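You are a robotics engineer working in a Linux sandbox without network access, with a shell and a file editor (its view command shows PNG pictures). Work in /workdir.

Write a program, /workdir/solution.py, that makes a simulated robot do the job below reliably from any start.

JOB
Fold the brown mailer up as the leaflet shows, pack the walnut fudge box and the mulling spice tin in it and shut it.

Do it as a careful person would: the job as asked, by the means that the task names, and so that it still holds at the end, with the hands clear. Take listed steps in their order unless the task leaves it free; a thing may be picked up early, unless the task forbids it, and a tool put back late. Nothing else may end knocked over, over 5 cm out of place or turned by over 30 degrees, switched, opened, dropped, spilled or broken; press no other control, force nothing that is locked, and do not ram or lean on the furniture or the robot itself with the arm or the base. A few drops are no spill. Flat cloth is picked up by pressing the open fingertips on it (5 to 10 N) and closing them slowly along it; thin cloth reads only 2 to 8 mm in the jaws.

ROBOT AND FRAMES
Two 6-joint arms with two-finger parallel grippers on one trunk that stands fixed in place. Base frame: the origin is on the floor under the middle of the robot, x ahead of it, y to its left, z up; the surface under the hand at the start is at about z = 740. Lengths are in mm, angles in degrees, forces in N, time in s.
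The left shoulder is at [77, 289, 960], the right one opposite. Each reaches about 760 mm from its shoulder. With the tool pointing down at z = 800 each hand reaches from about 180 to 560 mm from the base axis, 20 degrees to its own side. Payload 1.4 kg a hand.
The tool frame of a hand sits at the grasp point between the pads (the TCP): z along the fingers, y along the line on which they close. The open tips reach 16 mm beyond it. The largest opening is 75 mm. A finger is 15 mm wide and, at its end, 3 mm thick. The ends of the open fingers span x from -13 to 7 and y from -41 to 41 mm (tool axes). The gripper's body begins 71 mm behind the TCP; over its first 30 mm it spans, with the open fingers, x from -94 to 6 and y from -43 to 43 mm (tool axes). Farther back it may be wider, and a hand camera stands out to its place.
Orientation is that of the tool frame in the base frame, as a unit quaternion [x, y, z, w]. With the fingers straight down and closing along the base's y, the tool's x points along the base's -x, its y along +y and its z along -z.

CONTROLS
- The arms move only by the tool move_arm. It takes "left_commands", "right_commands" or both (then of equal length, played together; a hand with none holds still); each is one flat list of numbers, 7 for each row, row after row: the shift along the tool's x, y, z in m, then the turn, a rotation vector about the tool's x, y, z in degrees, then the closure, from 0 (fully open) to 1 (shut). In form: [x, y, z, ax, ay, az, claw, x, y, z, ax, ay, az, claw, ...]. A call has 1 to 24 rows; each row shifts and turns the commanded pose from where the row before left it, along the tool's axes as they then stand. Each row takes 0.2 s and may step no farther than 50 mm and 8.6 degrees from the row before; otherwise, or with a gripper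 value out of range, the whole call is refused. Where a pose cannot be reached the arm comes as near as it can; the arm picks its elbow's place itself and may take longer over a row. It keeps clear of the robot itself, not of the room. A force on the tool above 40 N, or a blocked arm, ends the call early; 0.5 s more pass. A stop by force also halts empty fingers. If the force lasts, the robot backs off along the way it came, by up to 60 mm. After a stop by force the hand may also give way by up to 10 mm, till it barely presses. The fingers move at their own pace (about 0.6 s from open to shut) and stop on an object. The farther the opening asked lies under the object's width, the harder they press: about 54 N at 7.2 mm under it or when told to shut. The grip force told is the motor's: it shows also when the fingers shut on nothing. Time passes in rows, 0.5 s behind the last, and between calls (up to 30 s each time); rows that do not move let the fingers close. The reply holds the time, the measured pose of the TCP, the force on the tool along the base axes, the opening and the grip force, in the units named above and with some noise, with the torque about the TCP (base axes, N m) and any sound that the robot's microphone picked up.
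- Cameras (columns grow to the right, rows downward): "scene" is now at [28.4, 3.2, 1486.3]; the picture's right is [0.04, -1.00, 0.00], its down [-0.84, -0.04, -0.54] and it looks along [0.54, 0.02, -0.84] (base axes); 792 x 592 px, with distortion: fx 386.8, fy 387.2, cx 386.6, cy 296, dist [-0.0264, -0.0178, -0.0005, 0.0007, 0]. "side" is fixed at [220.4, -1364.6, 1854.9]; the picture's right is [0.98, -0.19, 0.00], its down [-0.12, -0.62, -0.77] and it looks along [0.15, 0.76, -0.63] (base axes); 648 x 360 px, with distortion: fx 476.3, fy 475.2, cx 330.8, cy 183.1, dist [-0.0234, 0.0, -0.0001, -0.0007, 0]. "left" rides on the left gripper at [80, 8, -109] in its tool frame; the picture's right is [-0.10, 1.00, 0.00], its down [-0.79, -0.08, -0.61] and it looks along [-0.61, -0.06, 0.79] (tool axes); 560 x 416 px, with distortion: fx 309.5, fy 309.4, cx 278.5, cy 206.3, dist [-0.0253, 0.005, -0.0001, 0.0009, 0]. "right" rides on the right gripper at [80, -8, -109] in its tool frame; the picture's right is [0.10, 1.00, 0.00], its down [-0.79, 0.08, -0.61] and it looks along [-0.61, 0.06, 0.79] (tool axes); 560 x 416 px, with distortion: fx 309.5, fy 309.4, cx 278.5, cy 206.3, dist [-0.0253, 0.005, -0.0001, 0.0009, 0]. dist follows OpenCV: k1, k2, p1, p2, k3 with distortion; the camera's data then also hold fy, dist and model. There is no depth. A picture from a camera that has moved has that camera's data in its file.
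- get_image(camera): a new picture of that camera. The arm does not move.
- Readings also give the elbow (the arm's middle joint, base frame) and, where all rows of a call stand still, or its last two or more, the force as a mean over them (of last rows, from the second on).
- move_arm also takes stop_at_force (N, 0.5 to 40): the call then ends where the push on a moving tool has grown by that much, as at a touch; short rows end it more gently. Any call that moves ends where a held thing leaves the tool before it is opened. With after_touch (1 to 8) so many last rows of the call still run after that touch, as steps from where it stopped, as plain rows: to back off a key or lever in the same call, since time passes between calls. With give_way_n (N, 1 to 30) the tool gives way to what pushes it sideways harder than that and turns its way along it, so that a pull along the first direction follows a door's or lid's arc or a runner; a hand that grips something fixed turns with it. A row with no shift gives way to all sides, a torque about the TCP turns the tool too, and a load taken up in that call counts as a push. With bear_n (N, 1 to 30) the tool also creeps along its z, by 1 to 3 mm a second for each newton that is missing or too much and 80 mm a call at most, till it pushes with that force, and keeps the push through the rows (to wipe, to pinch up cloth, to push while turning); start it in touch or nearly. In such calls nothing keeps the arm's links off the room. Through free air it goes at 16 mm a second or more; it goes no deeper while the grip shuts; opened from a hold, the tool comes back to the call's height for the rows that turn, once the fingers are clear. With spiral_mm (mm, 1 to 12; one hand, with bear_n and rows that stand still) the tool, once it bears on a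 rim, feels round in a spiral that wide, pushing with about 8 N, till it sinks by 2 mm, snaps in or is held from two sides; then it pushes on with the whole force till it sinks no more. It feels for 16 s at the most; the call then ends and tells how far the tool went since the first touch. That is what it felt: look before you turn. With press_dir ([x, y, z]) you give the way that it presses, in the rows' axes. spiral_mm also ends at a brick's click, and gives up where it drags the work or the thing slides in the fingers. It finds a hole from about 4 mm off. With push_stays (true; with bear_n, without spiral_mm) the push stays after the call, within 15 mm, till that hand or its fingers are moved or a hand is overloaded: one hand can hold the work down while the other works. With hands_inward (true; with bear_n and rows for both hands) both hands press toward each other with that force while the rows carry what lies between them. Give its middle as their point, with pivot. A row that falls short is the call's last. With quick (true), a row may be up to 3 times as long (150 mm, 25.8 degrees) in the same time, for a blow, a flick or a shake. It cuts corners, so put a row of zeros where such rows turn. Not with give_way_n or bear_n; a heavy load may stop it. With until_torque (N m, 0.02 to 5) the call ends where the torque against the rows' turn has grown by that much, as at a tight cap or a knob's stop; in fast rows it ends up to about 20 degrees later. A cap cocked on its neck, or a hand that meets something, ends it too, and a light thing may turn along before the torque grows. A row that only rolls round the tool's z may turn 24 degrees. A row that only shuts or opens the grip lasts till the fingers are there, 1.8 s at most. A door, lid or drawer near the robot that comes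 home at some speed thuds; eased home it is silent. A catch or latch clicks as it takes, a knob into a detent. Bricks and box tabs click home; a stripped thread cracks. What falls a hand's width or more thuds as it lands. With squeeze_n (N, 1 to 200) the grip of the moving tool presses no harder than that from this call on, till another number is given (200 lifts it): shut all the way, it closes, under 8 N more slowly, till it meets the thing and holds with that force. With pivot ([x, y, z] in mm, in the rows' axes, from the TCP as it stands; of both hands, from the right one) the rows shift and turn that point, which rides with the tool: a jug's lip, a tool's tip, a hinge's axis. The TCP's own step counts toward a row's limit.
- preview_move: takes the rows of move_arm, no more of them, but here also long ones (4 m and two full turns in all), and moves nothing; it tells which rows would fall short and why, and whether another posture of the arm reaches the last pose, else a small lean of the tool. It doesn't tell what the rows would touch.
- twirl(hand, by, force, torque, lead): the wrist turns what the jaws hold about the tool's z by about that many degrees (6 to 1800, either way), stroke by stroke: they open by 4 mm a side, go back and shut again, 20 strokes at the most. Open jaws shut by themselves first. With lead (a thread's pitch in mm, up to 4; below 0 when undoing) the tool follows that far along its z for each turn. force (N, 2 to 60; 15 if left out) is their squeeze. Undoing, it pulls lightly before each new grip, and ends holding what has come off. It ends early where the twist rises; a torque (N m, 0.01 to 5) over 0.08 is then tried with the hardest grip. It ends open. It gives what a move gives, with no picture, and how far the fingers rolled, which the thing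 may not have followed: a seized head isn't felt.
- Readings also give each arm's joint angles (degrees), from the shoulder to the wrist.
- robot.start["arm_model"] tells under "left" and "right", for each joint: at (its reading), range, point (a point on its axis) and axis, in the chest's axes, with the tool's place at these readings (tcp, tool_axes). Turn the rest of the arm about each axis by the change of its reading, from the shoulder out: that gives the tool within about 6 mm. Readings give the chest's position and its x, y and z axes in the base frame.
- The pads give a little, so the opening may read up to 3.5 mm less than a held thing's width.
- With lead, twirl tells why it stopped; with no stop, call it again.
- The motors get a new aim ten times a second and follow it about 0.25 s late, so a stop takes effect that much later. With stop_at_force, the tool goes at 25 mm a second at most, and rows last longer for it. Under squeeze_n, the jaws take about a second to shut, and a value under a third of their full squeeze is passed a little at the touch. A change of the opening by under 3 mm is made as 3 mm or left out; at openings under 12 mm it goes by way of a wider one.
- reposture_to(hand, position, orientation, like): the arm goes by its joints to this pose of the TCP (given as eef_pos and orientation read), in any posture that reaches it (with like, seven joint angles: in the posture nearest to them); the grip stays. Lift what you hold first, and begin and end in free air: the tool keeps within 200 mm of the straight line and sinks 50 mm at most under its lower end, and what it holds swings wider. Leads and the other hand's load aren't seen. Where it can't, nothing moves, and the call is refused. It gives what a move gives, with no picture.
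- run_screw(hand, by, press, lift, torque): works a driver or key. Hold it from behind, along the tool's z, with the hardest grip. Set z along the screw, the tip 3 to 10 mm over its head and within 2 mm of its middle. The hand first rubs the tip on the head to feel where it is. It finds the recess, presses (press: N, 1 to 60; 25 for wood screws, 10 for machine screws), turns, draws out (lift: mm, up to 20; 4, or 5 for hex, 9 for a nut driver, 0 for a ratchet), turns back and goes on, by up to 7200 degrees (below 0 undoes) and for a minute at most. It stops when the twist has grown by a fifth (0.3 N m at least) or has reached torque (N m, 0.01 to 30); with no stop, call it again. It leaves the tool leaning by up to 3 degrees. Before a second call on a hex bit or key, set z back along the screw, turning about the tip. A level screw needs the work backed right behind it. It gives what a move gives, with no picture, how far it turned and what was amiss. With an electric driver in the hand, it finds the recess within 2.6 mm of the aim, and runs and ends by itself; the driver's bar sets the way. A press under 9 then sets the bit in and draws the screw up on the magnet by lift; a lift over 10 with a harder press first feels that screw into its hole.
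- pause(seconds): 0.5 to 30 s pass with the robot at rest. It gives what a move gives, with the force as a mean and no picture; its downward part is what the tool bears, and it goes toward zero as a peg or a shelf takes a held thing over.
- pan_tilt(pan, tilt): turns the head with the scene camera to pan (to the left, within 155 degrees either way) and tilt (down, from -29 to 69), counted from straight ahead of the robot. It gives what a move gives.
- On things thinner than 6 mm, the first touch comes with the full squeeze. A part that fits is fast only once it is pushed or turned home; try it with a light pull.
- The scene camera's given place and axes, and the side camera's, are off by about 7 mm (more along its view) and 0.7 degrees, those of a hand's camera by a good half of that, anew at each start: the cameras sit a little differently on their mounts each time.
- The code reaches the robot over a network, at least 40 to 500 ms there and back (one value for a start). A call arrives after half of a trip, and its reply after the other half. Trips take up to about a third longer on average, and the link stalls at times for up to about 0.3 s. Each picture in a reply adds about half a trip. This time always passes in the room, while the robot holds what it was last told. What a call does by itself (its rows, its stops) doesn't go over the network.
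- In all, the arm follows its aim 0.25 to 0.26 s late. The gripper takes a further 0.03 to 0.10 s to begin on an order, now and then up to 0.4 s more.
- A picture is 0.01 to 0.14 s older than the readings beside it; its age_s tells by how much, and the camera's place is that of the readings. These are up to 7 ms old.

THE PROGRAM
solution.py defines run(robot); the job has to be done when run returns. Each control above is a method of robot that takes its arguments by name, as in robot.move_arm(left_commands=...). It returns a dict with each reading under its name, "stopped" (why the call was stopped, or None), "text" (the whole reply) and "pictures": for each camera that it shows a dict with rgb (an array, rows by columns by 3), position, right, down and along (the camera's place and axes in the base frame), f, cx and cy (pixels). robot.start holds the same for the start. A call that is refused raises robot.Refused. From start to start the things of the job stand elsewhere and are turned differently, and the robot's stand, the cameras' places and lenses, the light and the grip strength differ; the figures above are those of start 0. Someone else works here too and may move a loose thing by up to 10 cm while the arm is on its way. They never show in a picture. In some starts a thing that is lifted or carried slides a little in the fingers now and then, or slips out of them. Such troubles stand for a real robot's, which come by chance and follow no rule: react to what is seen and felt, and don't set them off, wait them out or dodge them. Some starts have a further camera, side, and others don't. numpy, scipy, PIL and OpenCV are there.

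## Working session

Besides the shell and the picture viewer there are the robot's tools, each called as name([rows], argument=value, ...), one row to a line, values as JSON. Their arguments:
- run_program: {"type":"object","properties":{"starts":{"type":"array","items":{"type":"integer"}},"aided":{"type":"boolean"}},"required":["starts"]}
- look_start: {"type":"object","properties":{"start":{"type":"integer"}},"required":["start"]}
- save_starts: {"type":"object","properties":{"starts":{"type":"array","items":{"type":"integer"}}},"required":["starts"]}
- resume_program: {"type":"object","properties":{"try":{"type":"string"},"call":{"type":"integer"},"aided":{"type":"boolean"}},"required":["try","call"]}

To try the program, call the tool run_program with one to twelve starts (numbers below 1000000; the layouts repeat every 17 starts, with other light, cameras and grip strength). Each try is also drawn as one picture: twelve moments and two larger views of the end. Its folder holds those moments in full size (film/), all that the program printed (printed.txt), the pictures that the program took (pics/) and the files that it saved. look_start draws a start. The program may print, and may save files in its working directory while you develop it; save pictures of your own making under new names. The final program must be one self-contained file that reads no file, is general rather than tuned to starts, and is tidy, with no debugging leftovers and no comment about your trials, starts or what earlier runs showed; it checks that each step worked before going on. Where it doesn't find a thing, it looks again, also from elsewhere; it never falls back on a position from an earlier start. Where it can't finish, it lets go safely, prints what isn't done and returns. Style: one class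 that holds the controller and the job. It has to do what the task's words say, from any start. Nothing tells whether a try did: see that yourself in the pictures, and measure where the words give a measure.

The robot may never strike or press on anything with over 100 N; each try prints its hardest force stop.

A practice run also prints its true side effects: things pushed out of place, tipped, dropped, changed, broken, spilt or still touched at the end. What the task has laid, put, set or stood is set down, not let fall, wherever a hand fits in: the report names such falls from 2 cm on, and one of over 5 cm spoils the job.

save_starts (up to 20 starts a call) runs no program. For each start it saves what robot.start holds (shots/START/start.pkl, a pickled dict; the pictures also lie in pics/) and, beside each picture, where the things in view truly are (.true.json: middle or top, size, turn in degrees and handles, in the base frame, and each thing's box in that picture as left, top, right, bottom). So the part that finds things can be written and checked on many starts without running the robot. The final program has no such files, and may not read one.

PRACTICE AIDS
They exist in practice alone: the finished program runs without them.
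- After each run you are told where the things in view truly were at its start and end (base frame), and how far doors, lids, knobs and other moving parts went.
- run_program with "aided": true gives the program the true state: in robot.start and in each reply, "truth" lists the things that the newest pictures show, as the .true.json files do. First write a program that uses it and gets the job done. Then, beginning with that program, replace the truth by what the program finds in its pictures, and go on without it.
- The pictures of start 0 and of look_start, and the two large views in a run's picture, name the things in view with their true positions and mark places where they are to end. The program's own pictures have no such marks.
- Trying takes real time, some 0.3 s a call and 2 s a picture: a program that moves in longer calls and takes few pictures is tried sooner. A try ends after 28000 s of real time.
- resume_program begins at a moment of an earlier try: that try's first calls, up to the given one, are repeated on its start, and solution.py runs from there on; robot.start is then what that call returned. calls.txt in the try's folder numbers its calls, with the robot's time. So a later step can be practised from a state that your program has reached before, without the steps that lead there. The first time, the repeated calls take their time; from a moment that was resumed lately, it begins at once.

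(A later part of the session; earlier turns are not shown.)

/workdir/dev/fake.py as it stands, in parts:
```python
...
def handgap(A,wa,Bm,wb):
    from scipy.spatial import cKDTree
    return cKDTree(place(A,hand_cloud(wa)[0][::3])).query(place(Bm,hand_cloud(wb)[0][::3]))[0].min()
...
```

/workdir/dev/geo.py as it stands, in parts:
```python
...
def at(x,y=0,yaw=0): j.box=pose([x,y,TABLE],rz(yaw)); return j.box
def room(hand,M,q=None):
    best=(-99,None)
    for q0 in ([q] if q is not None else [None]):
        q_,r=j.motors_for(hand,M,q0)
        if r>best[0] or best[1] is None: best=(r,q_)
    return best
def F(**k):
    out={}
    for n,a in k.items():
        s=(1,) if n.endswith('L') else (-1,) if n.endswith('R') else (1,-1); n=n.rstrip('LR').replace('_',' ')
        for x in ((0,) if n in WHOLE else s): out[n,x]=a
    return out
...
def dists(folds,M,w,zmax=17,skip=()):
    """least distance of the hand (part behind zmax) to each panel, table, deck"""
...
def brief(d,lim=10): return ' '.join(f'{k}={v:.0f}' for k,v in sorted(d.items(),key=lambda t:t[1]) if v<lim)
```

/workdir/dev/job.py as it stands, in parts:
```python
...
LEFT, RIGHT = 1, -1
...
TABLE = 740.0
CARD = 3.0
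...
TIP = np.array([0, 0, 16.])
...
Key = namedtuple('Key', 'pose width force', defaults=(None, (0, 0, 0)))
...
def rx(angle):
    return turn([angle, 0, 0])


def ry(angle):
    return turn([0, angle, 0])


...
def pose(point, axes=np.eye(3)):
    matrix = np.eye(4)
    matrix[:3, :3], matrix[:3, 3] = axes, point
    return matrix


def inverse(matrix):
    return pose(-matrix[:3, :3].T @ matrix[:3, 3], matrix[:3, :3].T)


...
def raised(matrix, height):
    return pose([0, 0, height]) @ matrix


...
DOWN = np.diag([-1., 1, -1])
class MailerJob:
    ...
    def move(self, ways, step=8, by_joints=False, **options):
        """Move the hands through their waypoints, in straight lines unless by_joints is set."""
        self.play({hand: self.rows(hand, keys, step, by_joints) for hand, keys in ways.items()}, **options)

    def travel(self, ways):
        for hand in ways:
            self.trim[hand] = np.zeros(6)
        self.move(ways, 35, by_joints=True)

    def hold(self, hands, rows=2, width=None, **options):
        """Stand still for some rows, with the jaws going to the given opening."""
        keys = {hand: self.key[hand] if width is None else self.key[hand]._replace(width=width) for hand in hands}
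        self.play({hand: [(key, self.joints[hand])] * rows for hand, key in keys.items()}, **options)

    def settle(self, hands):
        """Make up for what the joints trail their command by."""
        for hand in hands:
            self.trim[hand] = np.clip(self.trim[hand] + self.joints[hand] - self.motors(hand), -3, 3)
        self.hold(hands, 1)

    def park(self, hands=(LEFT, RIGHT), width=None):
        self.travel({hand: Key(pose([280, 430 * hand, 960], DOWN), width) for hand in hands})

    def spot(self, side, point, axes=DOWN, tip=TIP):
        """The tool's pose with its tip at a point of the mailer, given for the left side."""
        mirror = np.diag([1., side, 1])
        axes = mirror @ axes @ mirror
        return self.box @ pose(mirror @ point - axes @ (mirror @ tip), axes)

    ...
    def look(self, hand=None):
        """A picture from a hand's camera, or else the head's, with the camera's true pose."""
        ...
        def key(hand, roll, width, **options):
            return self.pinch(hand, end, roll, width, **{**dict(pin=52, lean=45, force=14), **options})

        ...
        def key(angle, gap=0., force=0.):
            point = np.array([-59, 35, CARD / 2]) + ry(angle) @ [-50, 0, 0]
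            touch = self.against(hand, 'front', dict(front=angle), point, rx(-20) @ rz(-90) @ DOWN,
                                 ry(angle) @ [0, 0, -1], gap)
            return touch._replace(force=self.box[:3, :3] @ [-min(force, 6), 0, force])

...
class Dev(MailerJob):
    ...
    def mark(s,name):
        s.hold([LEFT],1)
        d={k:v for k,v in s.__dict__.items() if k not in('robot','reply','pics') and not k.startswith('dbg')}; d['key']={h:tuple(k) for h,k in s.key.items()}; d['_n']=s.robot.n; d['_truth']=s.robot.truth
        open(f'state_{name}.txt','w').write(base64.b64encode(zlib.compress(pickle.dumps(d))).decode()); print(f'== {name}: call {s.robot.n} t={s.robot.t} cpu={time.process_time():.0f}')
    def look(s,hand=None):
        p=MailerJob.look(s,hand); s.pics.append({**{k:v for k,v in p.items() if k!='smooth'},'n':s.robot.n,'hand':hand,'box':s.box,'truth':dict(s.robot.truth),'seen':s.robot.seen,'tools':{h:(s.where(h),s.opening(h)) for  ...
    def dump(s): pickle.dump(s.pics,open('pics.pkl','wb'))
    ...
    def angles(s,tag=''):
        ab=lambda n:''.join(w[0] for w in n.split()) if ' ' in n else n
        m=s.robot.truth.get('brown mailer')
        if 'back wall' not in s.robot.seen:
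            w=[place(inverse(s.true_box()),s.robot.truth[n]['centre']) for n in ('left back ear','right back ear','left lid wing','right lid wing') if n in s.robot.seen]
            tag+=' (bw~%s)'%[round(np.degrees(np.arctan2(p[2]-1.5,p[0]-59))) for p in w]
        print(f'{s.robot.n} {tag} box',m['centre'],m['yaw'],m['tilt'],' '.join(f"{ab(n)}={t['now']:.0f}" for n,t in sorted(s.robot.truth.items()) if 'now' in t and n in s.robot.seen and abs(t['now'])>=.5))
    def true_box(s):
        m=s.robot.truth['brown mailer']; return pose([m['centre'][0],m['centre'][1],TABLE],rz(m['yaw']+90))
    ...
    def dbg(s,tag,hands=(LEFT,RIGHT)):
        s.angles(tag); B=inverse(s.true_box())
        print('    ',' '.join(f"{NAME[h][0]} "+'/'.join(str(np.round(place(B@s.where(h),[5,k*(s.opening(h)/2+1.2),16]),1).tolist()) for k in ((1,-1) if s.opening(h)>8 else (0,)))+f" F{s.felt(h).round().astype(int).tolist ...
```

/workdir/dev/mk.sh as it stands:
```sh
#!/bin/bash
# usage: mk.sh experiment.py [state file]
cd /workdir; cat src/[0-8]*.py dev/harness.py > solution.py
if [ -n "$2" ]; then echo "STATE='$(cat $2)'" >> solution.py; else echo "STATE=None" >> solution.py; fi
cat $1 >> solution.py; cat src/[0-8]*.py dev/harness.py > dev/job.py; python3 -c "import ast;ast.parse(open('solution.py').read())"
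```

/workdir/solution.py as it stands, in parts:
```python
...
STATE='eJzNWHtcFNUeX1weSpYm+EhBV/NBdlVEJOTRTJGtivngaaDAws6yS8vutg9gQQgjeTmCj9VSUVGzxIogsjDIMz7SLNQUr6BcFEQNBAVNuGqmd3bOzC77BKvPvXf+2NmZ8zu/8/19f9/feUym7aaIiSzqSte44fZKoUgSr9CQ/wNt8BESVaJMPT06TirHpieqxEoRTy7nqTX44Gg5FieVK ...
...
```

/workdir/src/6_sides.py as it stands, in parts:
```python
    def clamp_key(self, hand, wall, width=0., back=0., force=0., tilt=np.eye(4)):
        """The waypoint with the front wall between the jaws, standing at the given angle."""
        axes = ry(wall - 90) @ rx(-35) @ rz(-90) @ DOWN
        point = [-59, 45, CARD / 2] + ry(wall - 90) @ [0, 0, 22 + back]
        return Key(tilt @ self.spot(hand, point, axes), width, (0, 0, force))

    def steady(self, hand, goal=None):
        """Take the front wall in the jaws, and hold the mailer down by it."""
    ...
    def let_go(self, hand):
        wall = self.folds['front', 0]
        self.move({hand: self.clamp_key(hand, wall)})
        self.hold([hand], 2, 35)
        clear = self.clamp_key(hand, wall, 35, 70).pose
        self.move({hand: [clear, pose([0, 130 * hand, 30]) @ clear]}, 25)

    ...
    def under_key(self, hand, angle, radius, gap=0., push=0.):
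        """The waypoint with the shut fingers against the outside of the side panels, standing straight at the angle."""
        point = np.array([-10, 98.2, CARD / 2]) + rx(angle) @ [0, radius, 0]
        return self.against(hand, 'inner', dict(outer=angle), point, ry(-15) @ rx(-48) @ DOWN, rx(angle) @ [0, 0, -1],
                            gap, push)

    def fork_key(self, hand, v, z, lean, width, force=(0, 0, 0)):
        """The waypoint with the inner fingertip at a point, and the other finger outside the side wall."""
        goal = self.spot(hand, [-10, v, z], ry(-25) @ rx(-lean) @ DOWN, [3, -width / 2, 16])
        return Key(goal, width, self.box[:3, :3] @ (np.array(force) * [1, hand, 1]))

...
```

resume_program(try="042_start9", call=204, aided=true)

```text
start 9: the program crashed; ended at 458 s after 12 calls; force stops 1, the hardest at 41 N; side effects: gift box left back ear is still touched; gift box right inner is still touched; gift box left front ear is still touched; gift box right roll is still touched; picture: runs/045_start9/film.png
truly, at the start (base frame, mm): brown mailer middle [405.0, -68.0, 741.0], turned -94.0 degrees; walnut fudge box middle [436.0, 265.0, 750.0], turned -119.0 degrees; brown mailer inside top [409.0, -68.0, 743.0], turned -94.0 degrees; mulling spice tin middle [462.0, -382.0, 749.0], turned -77.0 degrees; brown mailer right outer wall middle [396.0, -198.0, 741.0], turned to -0.0 degrees (shut 90.0, open 0.0); brown mailer right front ear middle [307.0, -183.0, 741.0], turned to -0.0 degrees (shut 90.0, open 0.0); brown mailer right wall top middle [393.0, -233.0, 741.0], turned to 0.0 degrees (shut 90.0, open 0.0); brown mailer right inner wall middle [391.0, -267.0, 741.0], turned to 0.0 degrees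 (shut 90.0, open 0.0); brown mailer front wall middle [315.0, -62.0, 741.0], turned to 0.0 degrees (shut 90.0, open 0.0); brown mailer right back ear middle [485.0, -195.0, 741.0], turned to 0.0 degrees (shut 90.0, open 0.0); brown mailer back wall middle [495.0, -74.0, 741.0], turned to -0.0 degrees (shut 90.0, open 0.0); brown mailer right lid wing middle [577.0, -191.0, 741.0], turned to 0.0 degrees (shut 90.0, open 0.0); brown mailer left front ear middle [324.0, 59.0, 741.0], turned to -0.0 degrees (shut 90.0, open 0.0); brown mailer left outer wall middle [414.0, 61.0, 741.0], turned to -0.0 degrees (shut 90.0, open 0.0); brown mailer lid middle [584.0, -81.0, 741.0], turned to -0.0 degrees (shut 90.0, open 0.0); brown mailer left back ear middle [502.0, 47.0, 741.0], turned to 0.0 degrees (shut 90.0, open 0.0)
truly, at the end (base frame, mm): brown mailer middle [404.0, 3.0, 742.0], turned -88.0 degrees; walnut fudge box middle [363.0, 387.0, 750.0], turned -180.0 degrees; brown mailer inside top [408.0, 3.0, 744.0], turned -88.0 degrees; mulling spice tin middle [361.0, -391.0, 749.0], turned 0.0 degrees; brown mailer right outer wall middle [407.0, -95.0, 774.0], turned to 89.7 degrees (shut 90.0, open 0.0); brown mailer right front ear middle [373.0, -93.0, 773.0], turned to 89.5 degrees (shut 90.0, open 0.0); brown mailer right wall top middle [407.0, -92.0, 805.0], turned to 91.6 degrees (shut 90.0, open 0.0); brown mailer left outer wall middle [399.0, 133.0, 743.0], turned to 0.4 degrees (shut 90.0, open 0.0); brown mailer left front ear middle [366.0, 98.0, 773.0], turned to 86.8 degrees (shut 90.0, open 0.0); brown mailer left wall top middle [397.0, 168.0, 743.0], turned to 1.0 degrees (shut 90.0, open 0.0); brown mailer left lid wing middle [466.0,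 116.0, 864.0], turned to -5.9 degrees (shut 90.0, open 0.0); brown mailer left inner wall middle [396.0, 202.0, 744.0], turned to 0.1 degrees (shut 90.0, open 0.0); brown mailer back wall middle [464.0, 5.0, 775.0], turned to 87.7 degrees (shut 90.0, open 0.0); brown mailer front wall middle [343.0, 1.0, 773.0], turned to 87.9 degrees (shut 90.0, open 0.0); brown mailer right lid wing middle [473.0, -105.0, 864.0], turned to -3.7 degrees (shut 90.0, open 0.0); brown mailer lid middle [467.0, 6.0, 863.0], turned to -1.3 degrees (shut 90.0, open 0.0)
truly, parts that move: brown mailer right outer wall turns from 90 (shut) to 0 (open) degrees: -0 at the start, -0 to 90.4 on the way, 89.7 at the end; brown mailer right front ear turns from 90 (shut) to 0 (open) degrees: -0 at the start, -0 to 90 on the way, 89.5 at the end; brown mailer right wall top turns from 90 (shut) to 0 (open) degrees: 0 at the start, 0 to 92.5 on the way, 91.6 at the end; brown mailer right inner wall turns from 90 (shut) to 0 (open) degrees: 0 at the start, 0 to 108.8 on the way, 88 at the end; brown mailer front wall turns from 90 (shut) to 0 (open) degrees: 0 at the start, 0 to 87.9 on the way, 87.9 at the end; brown mailer right back ear turns from 90 (shut) to 0 (open) degrees: 0 at the start, 0 to 0 on the way, 0 at the end; brown mailer back wall turns from 90 (shut) to 0 (open) degrees: -0 at the start, -0 to 87.7 on the way, 87.7 at the end; brown mailer right lid wing turns from 90 (shut) to 0 (open) degrees: 0 at the start, -3.8 to 0 on the way, -3.7 at the end
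 rfe=90 riw=108 rlw=-4 row=90 rwt=72
     l [31.1,93.5,21.8] F[-2,-1,16] w2 g30 r [4.9,-91.5,26.1]/[5.4,-103.1,25.7] F[-1,4,13] w9 g59
209 pitched box [398.0, 2.0, 742.0] -89.0 0 bw=86 fw=84 lbe=84 lfe=88 llw=-6 lwt=1 rfe=90 riw=104 row=90 rwt=76
     r [6.5,-89.9,15.6]/[5.6,-105.4,16.2] F[-1,1,0] w13 g0
210 shut box [398.0, 2.0, 742.0] -89.0 0 bw=86 fw=84 lbe=84 lfe=88 llw=-6 lwt=1 rfe=90 riw=105 row=90 rwt=76
     r [5.7,-90.5,15.3]/[5.1,-101.9,15.8] F[-4,-1,4] w9 g59
211 eased box [398.0, 2.0, 742.0] -89.0 0 bw=86 fw=84 lbe=84 lfe=88 llw=-6 lwt=1 rfe=90 riw=105 row=90 rwt=76
     r [6.5,-90.1,15.0]/[5.6,-105.6,15.7] F[-1,1,1] w13 g1
  [212] heard: click, click
212 press box [399.0, 2.0, 741.0] -89.0 0 bw=86 fw=84 lbe=84 lfe=88 llw=-6 lwt=1 rfe=90 riw=100 row=90 rwt=80
     r [5.8,-90.3,13.5]/[4.9,-105.9,14.2] F[-6,-1,11] w13 g1
213 press box [399.0, 2.0, 741.0] -88.0 0 bw=88 fw=88 lbe=84 lfe=88 llw=-6 lwt=1 rfe=90 riw=90 row=90 rwt=90
     r [6.4,-90.4,12.5]/[5.1,-105.9,13.2] F[-7,0,18] w13 g1
214 press box [400.0, 2.0, 741.0] -88.0 0 bw=88 fw=88 lbe=83 lfe=87 llw=-6 lwt=1 rfe=90 riw=88 row=90 rwt=92
     r [7.7,-91.0,12.3]/[6.5,-106.6,13.1] F[-12,0,26] w13 g2
215 press box [400.0, 2.0, 741.0] -88.0 0 bw=88 fw=88 lbe=83 lfe=87 llw=-6 lwt=1 rfe=90 riw=88 row=90 rwt=92
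     r [7.2,-91.9,8.8]/[6.0,-107.5,9.7] F[-15,0,35] w13 g2
  [216] stops so far: 1, the hardest at 41 N | stopped in row 2 (right hand): the force on the tool passed its limit at 41 N (the readings are from after the stop); the commanded pose is now the measured one
Traceback (most recent call last):
  File "solution.py", line 851, in run
    j.move({h:P(z,13,f)},3); j.dbg('press',[h])
    ~~~~~~^^^^^^^^^^^^^^^^^
  File "solution.py", line 341, in move
    self.play({hand: self.rows(hand, keys, step, by_joints) for hand, keys in ways.items()}, **options)
    ~~~~~~~~~^^^^^^^^^^^^^^^^^^^^^^^^^^^^^^^^^^^^^^^^^^^^^^^^^^^^^^^^^^^^^^^^^^^^^^^^^^^^^^^^^^^^^^^^^^
  File "solution.py", line 309, in play
    raise Stuck(f"a move was cut short ({self.reply['stopped'] or 'out of reach'})")
<run_path>.Stuck: a move was cut short (stopped in row 2 (right hand): the force on the tool passed its limit at 41 N (the readings are from after the stop); the commanded pose is now the measured one)
```

```bash
cd /workdir
python3 - <<'E'
s=open('src/6_sides.py').read()
i=s.index("    def fork_key"); s=s[:i]
s+='''    def fork_key(self, hand, u, v, z, lean, pitch, width, force=(0, 0, 0)):
        """The waypoint with the inner fingertip at a point, and the other finger outside the side wall."""
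        goal = self.spot(hand, [u, v, z], rx(-lean) @ ry(-pitch) @ DOWN, [3, -width / 2, 16])
        return Key(goal, width, self.box[:3, :3] @ (np.array(force) * [1, hand, 1]))

    def raise_side(self, hand):
        """Tip the mailer to get the fingers under a side's panels, and stand those upright."""
        axes, held = ry(-15) @ rx(-48) @ DOWN, self.key[-hand]
        edge = self.box @ pose([0, -227 * hand, 0])
        tilt = edge @ pose([0, 0, 1], rx(4.5 * hand)) @ inverse(edge)
        self.travel({hand: [Key(self.spot(hand, [-10, 250, 80], axes), 0), self.spot(hand, [-10, 245, 20], axes)]})
        self.move({-hand: [held.pose, tilt @ held.pose], hand: self.spot(hand, [-10, 240, 11], axes)}, 5)
        self.settle([hand])
        self.dbg('tilt')
        self.move({hand: self.spot(hand, [-10, 210, 9], axes)}, 10)
        self.move({-hand: [held.pose, held]}, 5)
        self.dbg('under')
        stages = (20, 108), (35, 108), (50, 104), (65, 95), (80, 88), (88, 85)
        self.move({hand: [self.under_key(hand, angle, radius, push=1.5) for angle, radius in stages]}, 12)
        self.dbg('side', [hand])

    def bend_side(self, hand):
        """Bend the inner wall over with one finger, while the other keeps the outer wall upright."""
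        stages = ((-5, 88, 97, 48, 20, 25), (0, 68.5, 98, 48, 28, 47), (0, 58, 84, 45, 32, 59),
                  (0, 55, 71, 38, 35, 57), (0, 56, 60, 32, 35, 53))
        self.move({hand: [self.fork_key(hand, *stage) for stage in stages]}, 7, squeeze_n=200)
        self.dbg('bent', [hand])

    def lock_side(self, hand):
        """Roll the inner wall down, squeeze its tabs to their slots, and press them home with the gripper's body."""
        def straddle(z, width, force=0):
            return Key(self.spot(hand, [25, 94.5, z], ry(-48) @ DOWN), width, (0, 0, force))

        stages = (5, 59, 50, 25, 38, 45), (15, 71, 33, 12, 42, 30), (25, 81, 24, 4, 46, 20)
        self.move({hand: [self.fork_key(hand, *stage) for stage in stages]}, 6)
        self.dbg('fork', [hand])
        self.move({hand: straddle(21, 14)}, 3)
        self.hold([hand], 5, 0)
        self.dbg('shut', [hand])
        self.hold([hand], 2, 13)
        self.move({hand: [straddle(16, 13), straddle(13.5, 13, 16)]}, 2)
        self.dbg('pressed', [hand])
        self.move({hand: [straddle(18, 13), straddle(22, 28)]}, 5)
        self.move({hand: straddle(85, 28)}, 15)
        self.dbg('off', [hand])

    def ear_clamp(self, hand, wall, width=0., back=0., force=0.):
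        """The waypoint with a back ear between the jaws, with the back wall at the given angle."""
        axes = ry(48 - min(wall, 90)) @ DOWN
        point = np.array([59, 95, CARD / 2]) + ry(-wall) @ [20, 0, 34] - axes[:, 2] * back
        return Key(self.spot(hand, point, axes, TIP + [2, 0, 0]), width, (0, 0, force))

    def prop_back(self, hand):
        """Take a back ear in the jaws, and hold the back wall upright by it."""
        wall = self.folds['back', 0]
        self.travel({hand: [self.ear_clamp(hand, wall, 35, 90), self.ear_clamp(hand, wall, 35, 50)]})
        self.move({hand: self.ear_clamp(hand, wall, 35)}, 15)
        self.settle([hand])
        self.hold([hand], 3, 0)
        self.dbg('clamped', [hand])
        self.move({hand: [self.ear_clamp(hand, angle, force=force)
                          for angle, force in zip(np.linspace(wall, 96, 5)[1:], (5, 9, 12, 13))]}, 3)
        self.dbg('propped', [hand])

    def unprop(self, hand):
        self.move({hand: self.ear_clamp(hand, 90)})
        self.hold([hand], 2, 30)
        self.move({hand: raised(self.key[hand].pose, 80)}, 20)
        self.folds['back', 0] = 88
'''
open('src/6_sides.py','w').write(s)
E
cat > dev/t6.py <<'E'
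from geo import *
at(400,0); j.folds=F(back=88,front=88,wing=-8,front_ear=90,back_ear=90)
H=j.clamp_key(-1,88).pose
for g,st in zip((20,45,70,90,105,120,150,170),((-5, 88, 97, 48, 20, 25), (0, 68.5, 98, 48, 28, 47), (0, 58, 84, 45, 32, 59),(0, 55, 71, 38, 35, 57), (0, 56, 60, 32, 35, 53),(5, 59, 50, 25, 38, 45), (15, 71, 33, 12, 42, 30), (25, 81, 24, 4, 46, 20))):
    K=j.fork_key(1,*st); f={**j.folds,('outer',1):90,('top',1):g/2,('inner',1):g/2}; w=st[-1]
    print(g,int(room(1,K.pose)[0]),brief(dists(f,K.pose,w,17),15),int(handgap(K.pose,w,H,3)),int(handgap(K.pose,w,j.ear_clamp(-1,60,35,90).pose,35)))
E
cat > dev/e23.py <<'E'
def run(robot):
    j=Dev(robot,STATE); h=RIGHT; j.folds['back',0]=60
    j.steady(-h); j.raise_side(h); j.bend_side(h); j.let_go(-h); j.dbg('let go',[h]); j.prop_back(-h); j.lock_side(h); j.unprop(-h); j.park([-h]); j.angles('free'); j.box=j.true_box(); j.mark('side1')
    h=LEFT; j.steady(-h,pose([400,0,TABLE])); j.raise_side(h); j.bend_side(h); j.lock_side(h); j.let_go(-h); j.park(); j.look(); j.angles('free'); j.box=j.true_box(); j.mark('side2'); j.dump()
E
dev/mk.sh dev/e23.py runs/042_start9/state_ears.txt; python3 dev/fake.py 9 | tail -1; cd dev; python3 t6.py
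```

```text
== side2: call 235 t=113.0 cpu=1
20 42 innerL=-9 topL=8 outerL=13 103 163
45 35 innerL=-9 outerL=-3 topL=2 front earL=14 87 144
70 32 innerL=-9 outerL=-9 front earL=5 back earL=6 82 137
90 32 innerL=-9 outerL=-9 front earL=5 back earL=6 75 138
105 34 innerL=-9 outerL=0 front earL=5 back earL=7 71 135
120 36 innerL=-9 outerL=-9 back earL=4 front earL=7 67 128
150 40 innerL=-9 outerL=0 back earL=3 front earL=8 topL=10 60 110
170 43 innerL=1 outerL=1 back earL=4 topL=6 front earL=6 53 97
```

resume_program(try="042_start9", call=174, aided=true)

```text
start 9: the program crashed; ended at 503 s after 53 calls; force stops 1, the hardest at 46 N; side effects: gift box front is still touched; gift box left side is still touched; gift box left inner is still touched; picture: runs/046_start9/film.png
truly, at the start (base frame, mm): brown mailer middle [405.0, -68.0, 741.0], turned -94.0 degrees; walnut fudge box middle [436.0, 265.0, 750.0], turned -119.0 degrees; brown mailer inside top [409.0, -68.0, 743.0], turned -94.0 degrees; mulling spice tin middle [462.0, -382.0, 749.0], turned -77.0 degrees; brown mailer right outer wall middle [396.0, -198.0, 741.0], turned to -0.0 degrees (shut 90.0, open 0.0); brown mailer right front ear middle [307.0, -183.0, 741.0], turned to -0.0 degrees (shut 90.0, open 0.0); brown mailer right wall top middle [393.0, -233.0, 741.0], turned to 0.0 degrees (shut 90.0, open 0.0); brown mailer right inner wall middle [391.0, -267.0, 741.0], turned to 0.0 degrees (shut 90.0, open 0.0); brown mailer front wall middle [315.0, -62.0, 741.0], turned to 0.0 degrees (shut 90.0, open 0.0); brown mailer right back ear middle [485.0, -195.0, 741.0], turned to 0.0 degrees (shut 90.0, open 0.0); brown mailer back wall middle [495.0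, -74.0, 741.0], turned to -0.0 degrees (shut 90.0, open 0.0); brown mailer right lid wing middle [577.0, -191.0, 741.0], turned to 0.0 degrees (shut 90.0, open 0.0); brown mailer left front ear middle [324.0, 59.0, 741.0], turned to -0.0 degrees (shut 90.0, open 0.0); brown mailer left outer wall middle [414.0, 61.0, 741.0], turned to -0.0 degrees (shut 90.0, open 0.0); brown mailer lid middle [584.0, -81.0, 741.0], turned to -0.0 degrees (shut 90.0, open 0.0); brown mailer left back ear middle [502.0, 47.0, 741.0], turned to 0.0 degrees (shut 90.0, open 0.0)
truly, at the end (base frame, mm): brown mailer middle [433.0, -23.0, 742.0], turned -96.0 degrees; walnut fudge box middle [363.0, 387.0, 750.0], turned -180.0 degrees; mulling spice tin middle [361.0, -391.0, 749.0], turned 0.0 degrees; brown mailer left inner wall middle [441.0, 53.0, 786.0], turned to 112.8 degrees (shut 90.0, open 0.0); brown mailer left wall top middle [443.0, 74.0, 808.0], turned to 29.6 degrees (shut 90.0, open 0.0); brown mailer left outer wall middle [443.0, 75.0, 773.0], turned to 89.6 degrees (shut 90.0, open 0.0); brown mailer left front ear middle [405.0, 76.0, 775.0], turned to 89.5 degrees (shut 90.0, open 0.0); brown mailer right front ear middle [385.0, -116.0, 776.0], turned to 83.8 degrees (shut 90.0, open 0.0); brown mailer front wall middle [369.0, -16.0, 773.0], turned to 81.0 degrees (shut 90.0, open 0.0); brown mailer left back ear middle [484.0, 67.0, 778.0], turned to 89.4 degrees (shut 90.0, open 0.0); brown mailer right outer wall middle [420.0, -145.0, 762.0], turned to 40.8 degrees (shut 90.0, open 0.0); brown mailer right inner wall middle [420.0, -144.0, 807.0], turned to 69.4 degrees (shut 90.0, open 0.0); brown mailer right wall top middle [418.0, -169.0, 786.0],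 turned to 35.4 degrees (shut 90.0, open 0.0); brown mailer back wall middle [500.0, -30.0, 772.0], turned to 74.0 degrees (shut 90.0, open 0.0); brown mailer left lid wing middle [539.0, 77.0, 857.0], turned to -5.9 degrees (shut 90.0, open 0.0); brown mailer lid middle [525.0, -32.0, 857.0], turned to -0.6 degrees (shut 90.0, open 0.0)
truly, parts that move: brown mailer right outer wall turns from 90 (shut) to 0 (open) degrees: -0 at the start, -0.6 to 90.5 on the way, 40.8 at the end; brown mailer right front ear turns from 90 (shut) to 0 (open) degrees: -0 at the start, -9.8 to 150.2 on the way, 83.8 at the end; brown mailer right wall top turns from 90 (shut) to 0 (open) degrees: 0 at the start, 0 to 69.7 on the way, 35.4 at the end; brown mailer right inner wall turns from 90 (shut) to 0 (open) degrees: 0 at the start, 0 to 122.7 on the way, 69.4 at the end; brown mailer front wall turns from 90 (shut) to 0 (open) degrees: 0 at the start, 0 to 141 on the way, 81 at the end; brown mailer right back ear turns from 90 (shut) to 0 (open) degrees: 0 at the start, -0.2 to 159 on the way, 89.1 at the end; brown mailer back wall turns from 90 (shut) to 0 (open) degrees: -0 at the start, -0 to 91.6 on the way, 74 at the end; brown mailer right lid wing turns from 90 (shut) to 0 (open) degrees: 0 at the start, -11 to 0 on the way, -11 at the end
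r box [398.0, -6.0, 742.0] -90.0 0 bw=72 fw=87 lbe=86 lfe=88 liw=4 low=8 lwt=4 rbe=89 rfe=84 riw=69 row=40 rwt=35
     l [-13.5,216.7,5.5] F[1,2,-2] w0 g45 r [-58.8,-44.9,20.8] F[1,1,11] w2 g28
221 side (bw~[111, 114, 70]) box [398.0, -6.0, 741.0] -90.0 0 fw=87 lbe=86 lfe=88 liw=4 llw=-6 low=81 lwt=5 rbe=89 rfe=84 riw=69 row=40 rwt=35
     l [-19.2,110.6,82.7] F[-1,1,1] w0 g45
222 bent (bw~[113, 113, 70]) box [399.0, -7.0, 741.0] -91.0 0 fw=87 lbe=98 lfe=91 liw=46 llw=-6 low=90 lwt=52 rbe=89 rfe=84 riw=69 row=40 rwt=35
     l [-1.3,103.2,33.7]/[-1.6,57.9,65.3] F[-3,2,6] w53 g1
223 fork box [423.0, -21.0, 741.0] -97.0 0 bw=72 fw=83 lbe=89 lfe=90 liw=111 low=90 lwt=28 rbe=89 rfe=84 riw=69 row=41 rwt=35
     l [-0.4,103.7,36.1]/[2.3,74.2,42.2] F[-13,6,21] w28 g49
225 shut box [425.0, -21.0, 741.0] -97.0 0 bw=73 fw=82 lbe=89 lfe=90 liw=112 low=90 lwt=29 rbe=89 rfe=84 riw=69 row=41 rwt=35
     l [-0.6,103.6,36.0]/[2.3,75.0,40.4] F[-14,2,23] w27 g54
  [227] stops so far: 1, the hardest at 46 N | stopped in row 5 (left hand): the force on the tool passed its limit at 46 N (the readings are from after the stop); the commanded pose is now the measured one
Traceback (most recent call last):
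  File "solution.py", line 869, in run
    h=LEFT; j.steady(-h,pose([400,0,TABLE])); j.raise_side(h); j.bend_side(h); j.lock_side(h); j.let_go(-h); j.park(); j.look(); j.angles('free'); j.box=j.true_box(); j.mark('side2'); j.dump()
                                                                               ~~~~~~~~~~~^^^
  File "solution.py", line 786, in lock_side
    self.move({hand: [straddle(16, 13), straddle(13.5, 13, 16)]}, 2)
    ~~~~~~~~~^^^^^^^^^^^^^^^^^^^^^^^^^^^^^^^^^^^^^^^^^^^^^^^^^^^^^^^
  File "solution.py", line 341, in move
    self.play({hand: self.rows(hand, keys, step, by_joints) for hand, keys in ways.items()}, **options)
    ~~~~~~~~~^^^^^^^^^^^^^^^^^^^^^^^^^^^^^^^^^^^^^^^^^^^^^^^^^^^^^^^^^^^^^^^^^^^^^^^^^^^^^^^^^^^^^^^^^^
  File "solution.py", line 309, in play
    raise Stuck(f"a move was cut short ({self.reply['stopped'] or 'out of reach'})")
<run_path>.Stuck: a move was cut short (stopped in row 5 (left hand): the force on the tool passed its limit at 46 N (the readings are from after the stop); the commanded pose is now the measured one)
```

```bash
cd /workdir && cat runs/046_start9/printed.txt | cut -c1-260
```

```text
183 tilt box [397.0, 1.0, 753.0] -90.0 6 bw=60 fw=83 lbe=86 lfe=88 low=3 lwt=1 rbe=89 rfe=84 riw=0 rwt=1
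     l [-58.2,51.5,33.2] F[2,-2,-1] w2 g31 r [-11.2,-240.1,9.6] F[0,0,0] w0 g0
185 under box [397.0, 4.0, 742.0] -89.0 0 bw=60 fw=88 lbe=86 lfe=88 low=1 lwt=1 rbe=89 rfe=84 riw=4 row=8 rwt=4
     l [-57.4,47.8,19.9] F[0,2,17] w2 g31 r [-13.9,-216.0,5.2] F[1,-4,0] w0 g0
186 side box [397.0, 4.0, 742.0] -89.0 0 bw=60 fw=88 lbe=86 lfe=88 low=1 lwt=1 rbe=89 rfe=89 riw=4 rlw=-11 row=82 rwt=5
     r [-14.4,-108.6,84.8] F[0,-2,1] w0 g0
187 bent box [398.0, 5.0, 741.0] -89.0 0 bw=60 fw=88 lbe=86 lfe=88 low=1 lwt=1 rbe=96 rfe=90 riw=56 rlw=-11 row=90 rwt=40
     r [5.4,-54.8,67.5]/[5.5,-100.7,36.2] F[-2,-2,5] w53 g0
190 let go box [398.0, 4.0, 741.0] -89.0 0 bw=61 fw=86 lfe=88 lwt=1 rbe=96 rfe=90 riw=56 rlw=-11 row=90 rwt=41
     r [5.5,-54.3,67.0]/[5.7,-100.3,35.9] F[0,-1,4] w53 g1
194 clamped box [398.0, 2.0, 741.0] -90.0 0 bw=62 fw=85 lbe=91 lfe=88 llw=-6 low=1 lwt=1 rbe=96 rfe=90 riw=56 row=90 rwt=44
     l [37.6,94.6,35.0] F[1,-1,0] w2 g31
195 propped box [398.0, 2.0, 741.0] -90.0 0 bw=92 lbe=91 lfe=88 llw=-6 low=1 lwt=1 rbe=90 rfe=89 riw=56 rlw=-11 row=89 rwt=45
     l [27.0,93.7,17.4] F[-7,2,29] w2 g31
196 fork box [399.0, 3.0, 741.0] -90.0 0 bw=91 lbe=91 lfe=88 llw=-6 low=1 lwt=1 rbe=90 rfe=90 riw=117 rlw=-11 row=90 rwt=50
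     r [24.5,-80.4,20.3]/[24.5,-102.4,18.3] F[-2,1,1] w20 g1
198 shut box [399.0, 2.0, 741.0] -90.0 0 bw=91 lbe=91 lfe=88 llw=-6 low=1 lwt=1 rbe=90 rfe=90 riw=123 rlw=-11 row=90 rwt=57
     r [27.0,-89.8,18.2]/[27.1,-100.4,18.2] F[0,3,1] w8 g58
200 pressed box [399.0, 2.0, 741.0] -90.0 0 bw=91 lbe=91 lfe=88 llw=-6 low=1 lwt=1 rbe=90 rfe=90 riw=106 rlw=-11 row=90 rwt=70
     r [25.9,-85.1,12.1]/[26.1,-100.9,11.9] F[-7,-2,32] w13 g1
202 off box [399.0, 2.0, 741.0] -90.0 0 bw=91 lbe=91 lfe=88 llw=-6 low=1 lwt=1 rbe=89 rfe=84 riw=72 rlw=-11 row=58 rwt=36
     r [23.0,-83.6,76.5]/[22.9,-113.5,76.7] F[0,0,-1] w28 g0
206 free box [401.0, 1.0, 741.0] -90.0 0 bw=75 fw=84 lbe=86 lfe=88 lid=-1 rbe=89 rfe=84 riw=73 rlw=-11 row=57 rwt=36
== side1: call 207 t=464.3 cpu=1
218 tilt box [398.0, -4.0, 754.0] -90.0 7 bw=72 fw=82 lbe=86 lfe=88 low=0 lwt=1 rbe=89 rfe=84 riw=69 row=40 rwt=35
     l [-13.2,243.9,7.9] F[1,1,0] w0 g45 r [-59.1,-49.1,35.3] F[1,0,-1] w2 g28
220 under box [398.0, -6.0, 742.0] -90.0 0 bw=72 fw=87 lbe=86 lfe=88 liw=4 low=8 lwt=4 rbe=89 rfe=84 riw=69 row=40 rwt=35
     l [-13.5,216.7,5.5] F[1,2,-2] w0 g45 r [-58.8,-44.9,20.8] F[1,1,11] w2 g28
221 side (bw~[111, 114, 70]) box [398.0, -6.0, 741.0] -90.0 0 fw=87 lbe=86 lfe=88 liw=4 llw=-6 low=81 lwt=5 rbe=89 rfe=84 riw=69 row=40 rwt=35
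     l [-19.2,110.6,82.7] F[-1,1,1] w0 g45
222 bent (bw~[113, 113, 70]) box [399.0, -7.0, 741.0] -91.0 0 fw=87 lbe=98 lfe=91 liw=46 llw=-6 low=90 lwt=52 rbe=89 rfe=84 riw=69 row=40 rwt=35
     l [-1.3,103.2,33.7]/[-1.6,57.9,65.3] F[-3,2,6] w53 g1
223 fork box [423.0, -21.0, 741.0] -97.0 0 bw=72 fw=83 lbe=89 lfe=90 liw=111 low=90 lwt=28 rbe=89 rfe=84 riw=69 row=41 rwt=35
     l [-0.4,103.7,36.1]/[2.3,74.2,42.2] F[-13,6,21] w28 g49
225 shut box [425.0, -21.0, 741.0] -97.0 0 bw=73 fw=82 lbe=89 lfe=90 liw=112 low=90 lwt=29 rbe=89 rfe=84 riw=69 row=41 rwt=35
     l [-0.6,103.6,36.0]/[2.3,75.0,40.4] F[-14,2,23] w27 g54
  [227] stops so far: 1, the hardest at 46 N | stopped in row 5 (left hand): the force on the tool passed its limit at 46 N (the readings are from after the stop); the commanded pose is now the measured one
Traceback (most recent call last):
  File "solution.py", line 869, in run
    h=LEFT; j.steady(-h,pose([400,0,TABLE])); j.raise_side(h); j.bend_side(h); j.lock_side(h); j.let_go(-h); j.park(); j.look(); j.angles('free'); j.box=j.true_box(); j.mark('side2'); j.dump()
                                                                               ~~~~~~~~~~~^^^
  File "solution.py", line 786, in lock_side
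    self.move({hand: [straddle(16, 13), straddle(13.5, 13, 16)]}, 2)
    ~~~~~~~~~^^^^^^^^^^^^^^^^^^^^^^^^^^^^^^^^^^^^^^^^^^^^^^^^^^^^^^^
  File "solution.py", line 341, in move
    self.play({hand: self.rows(hand, keys, step, by_joints) for hand, keys in ways.items()}, **options)
    ~~~~~~~~~^^^^^^^^^^^^^^^^^^^^^^^^^^^^^^^^^^^^^^^^^^^^^^^^^^^^^^^^^^^^^^^^^^^^^^^^^^^^^^^^^^^^^^^^^^
  File "solution.py", line 309, in play
    raise Stuck(f"a move was cut short ({self.reply['stopped'] or 'out of reach'})")
<run_path>.Stuck: a move was cut short (stopped in row 5 (left hand): the force on the tool passed its limit at 46 N (the readings are from after the stop); the commanded pose is now the measured one)
```

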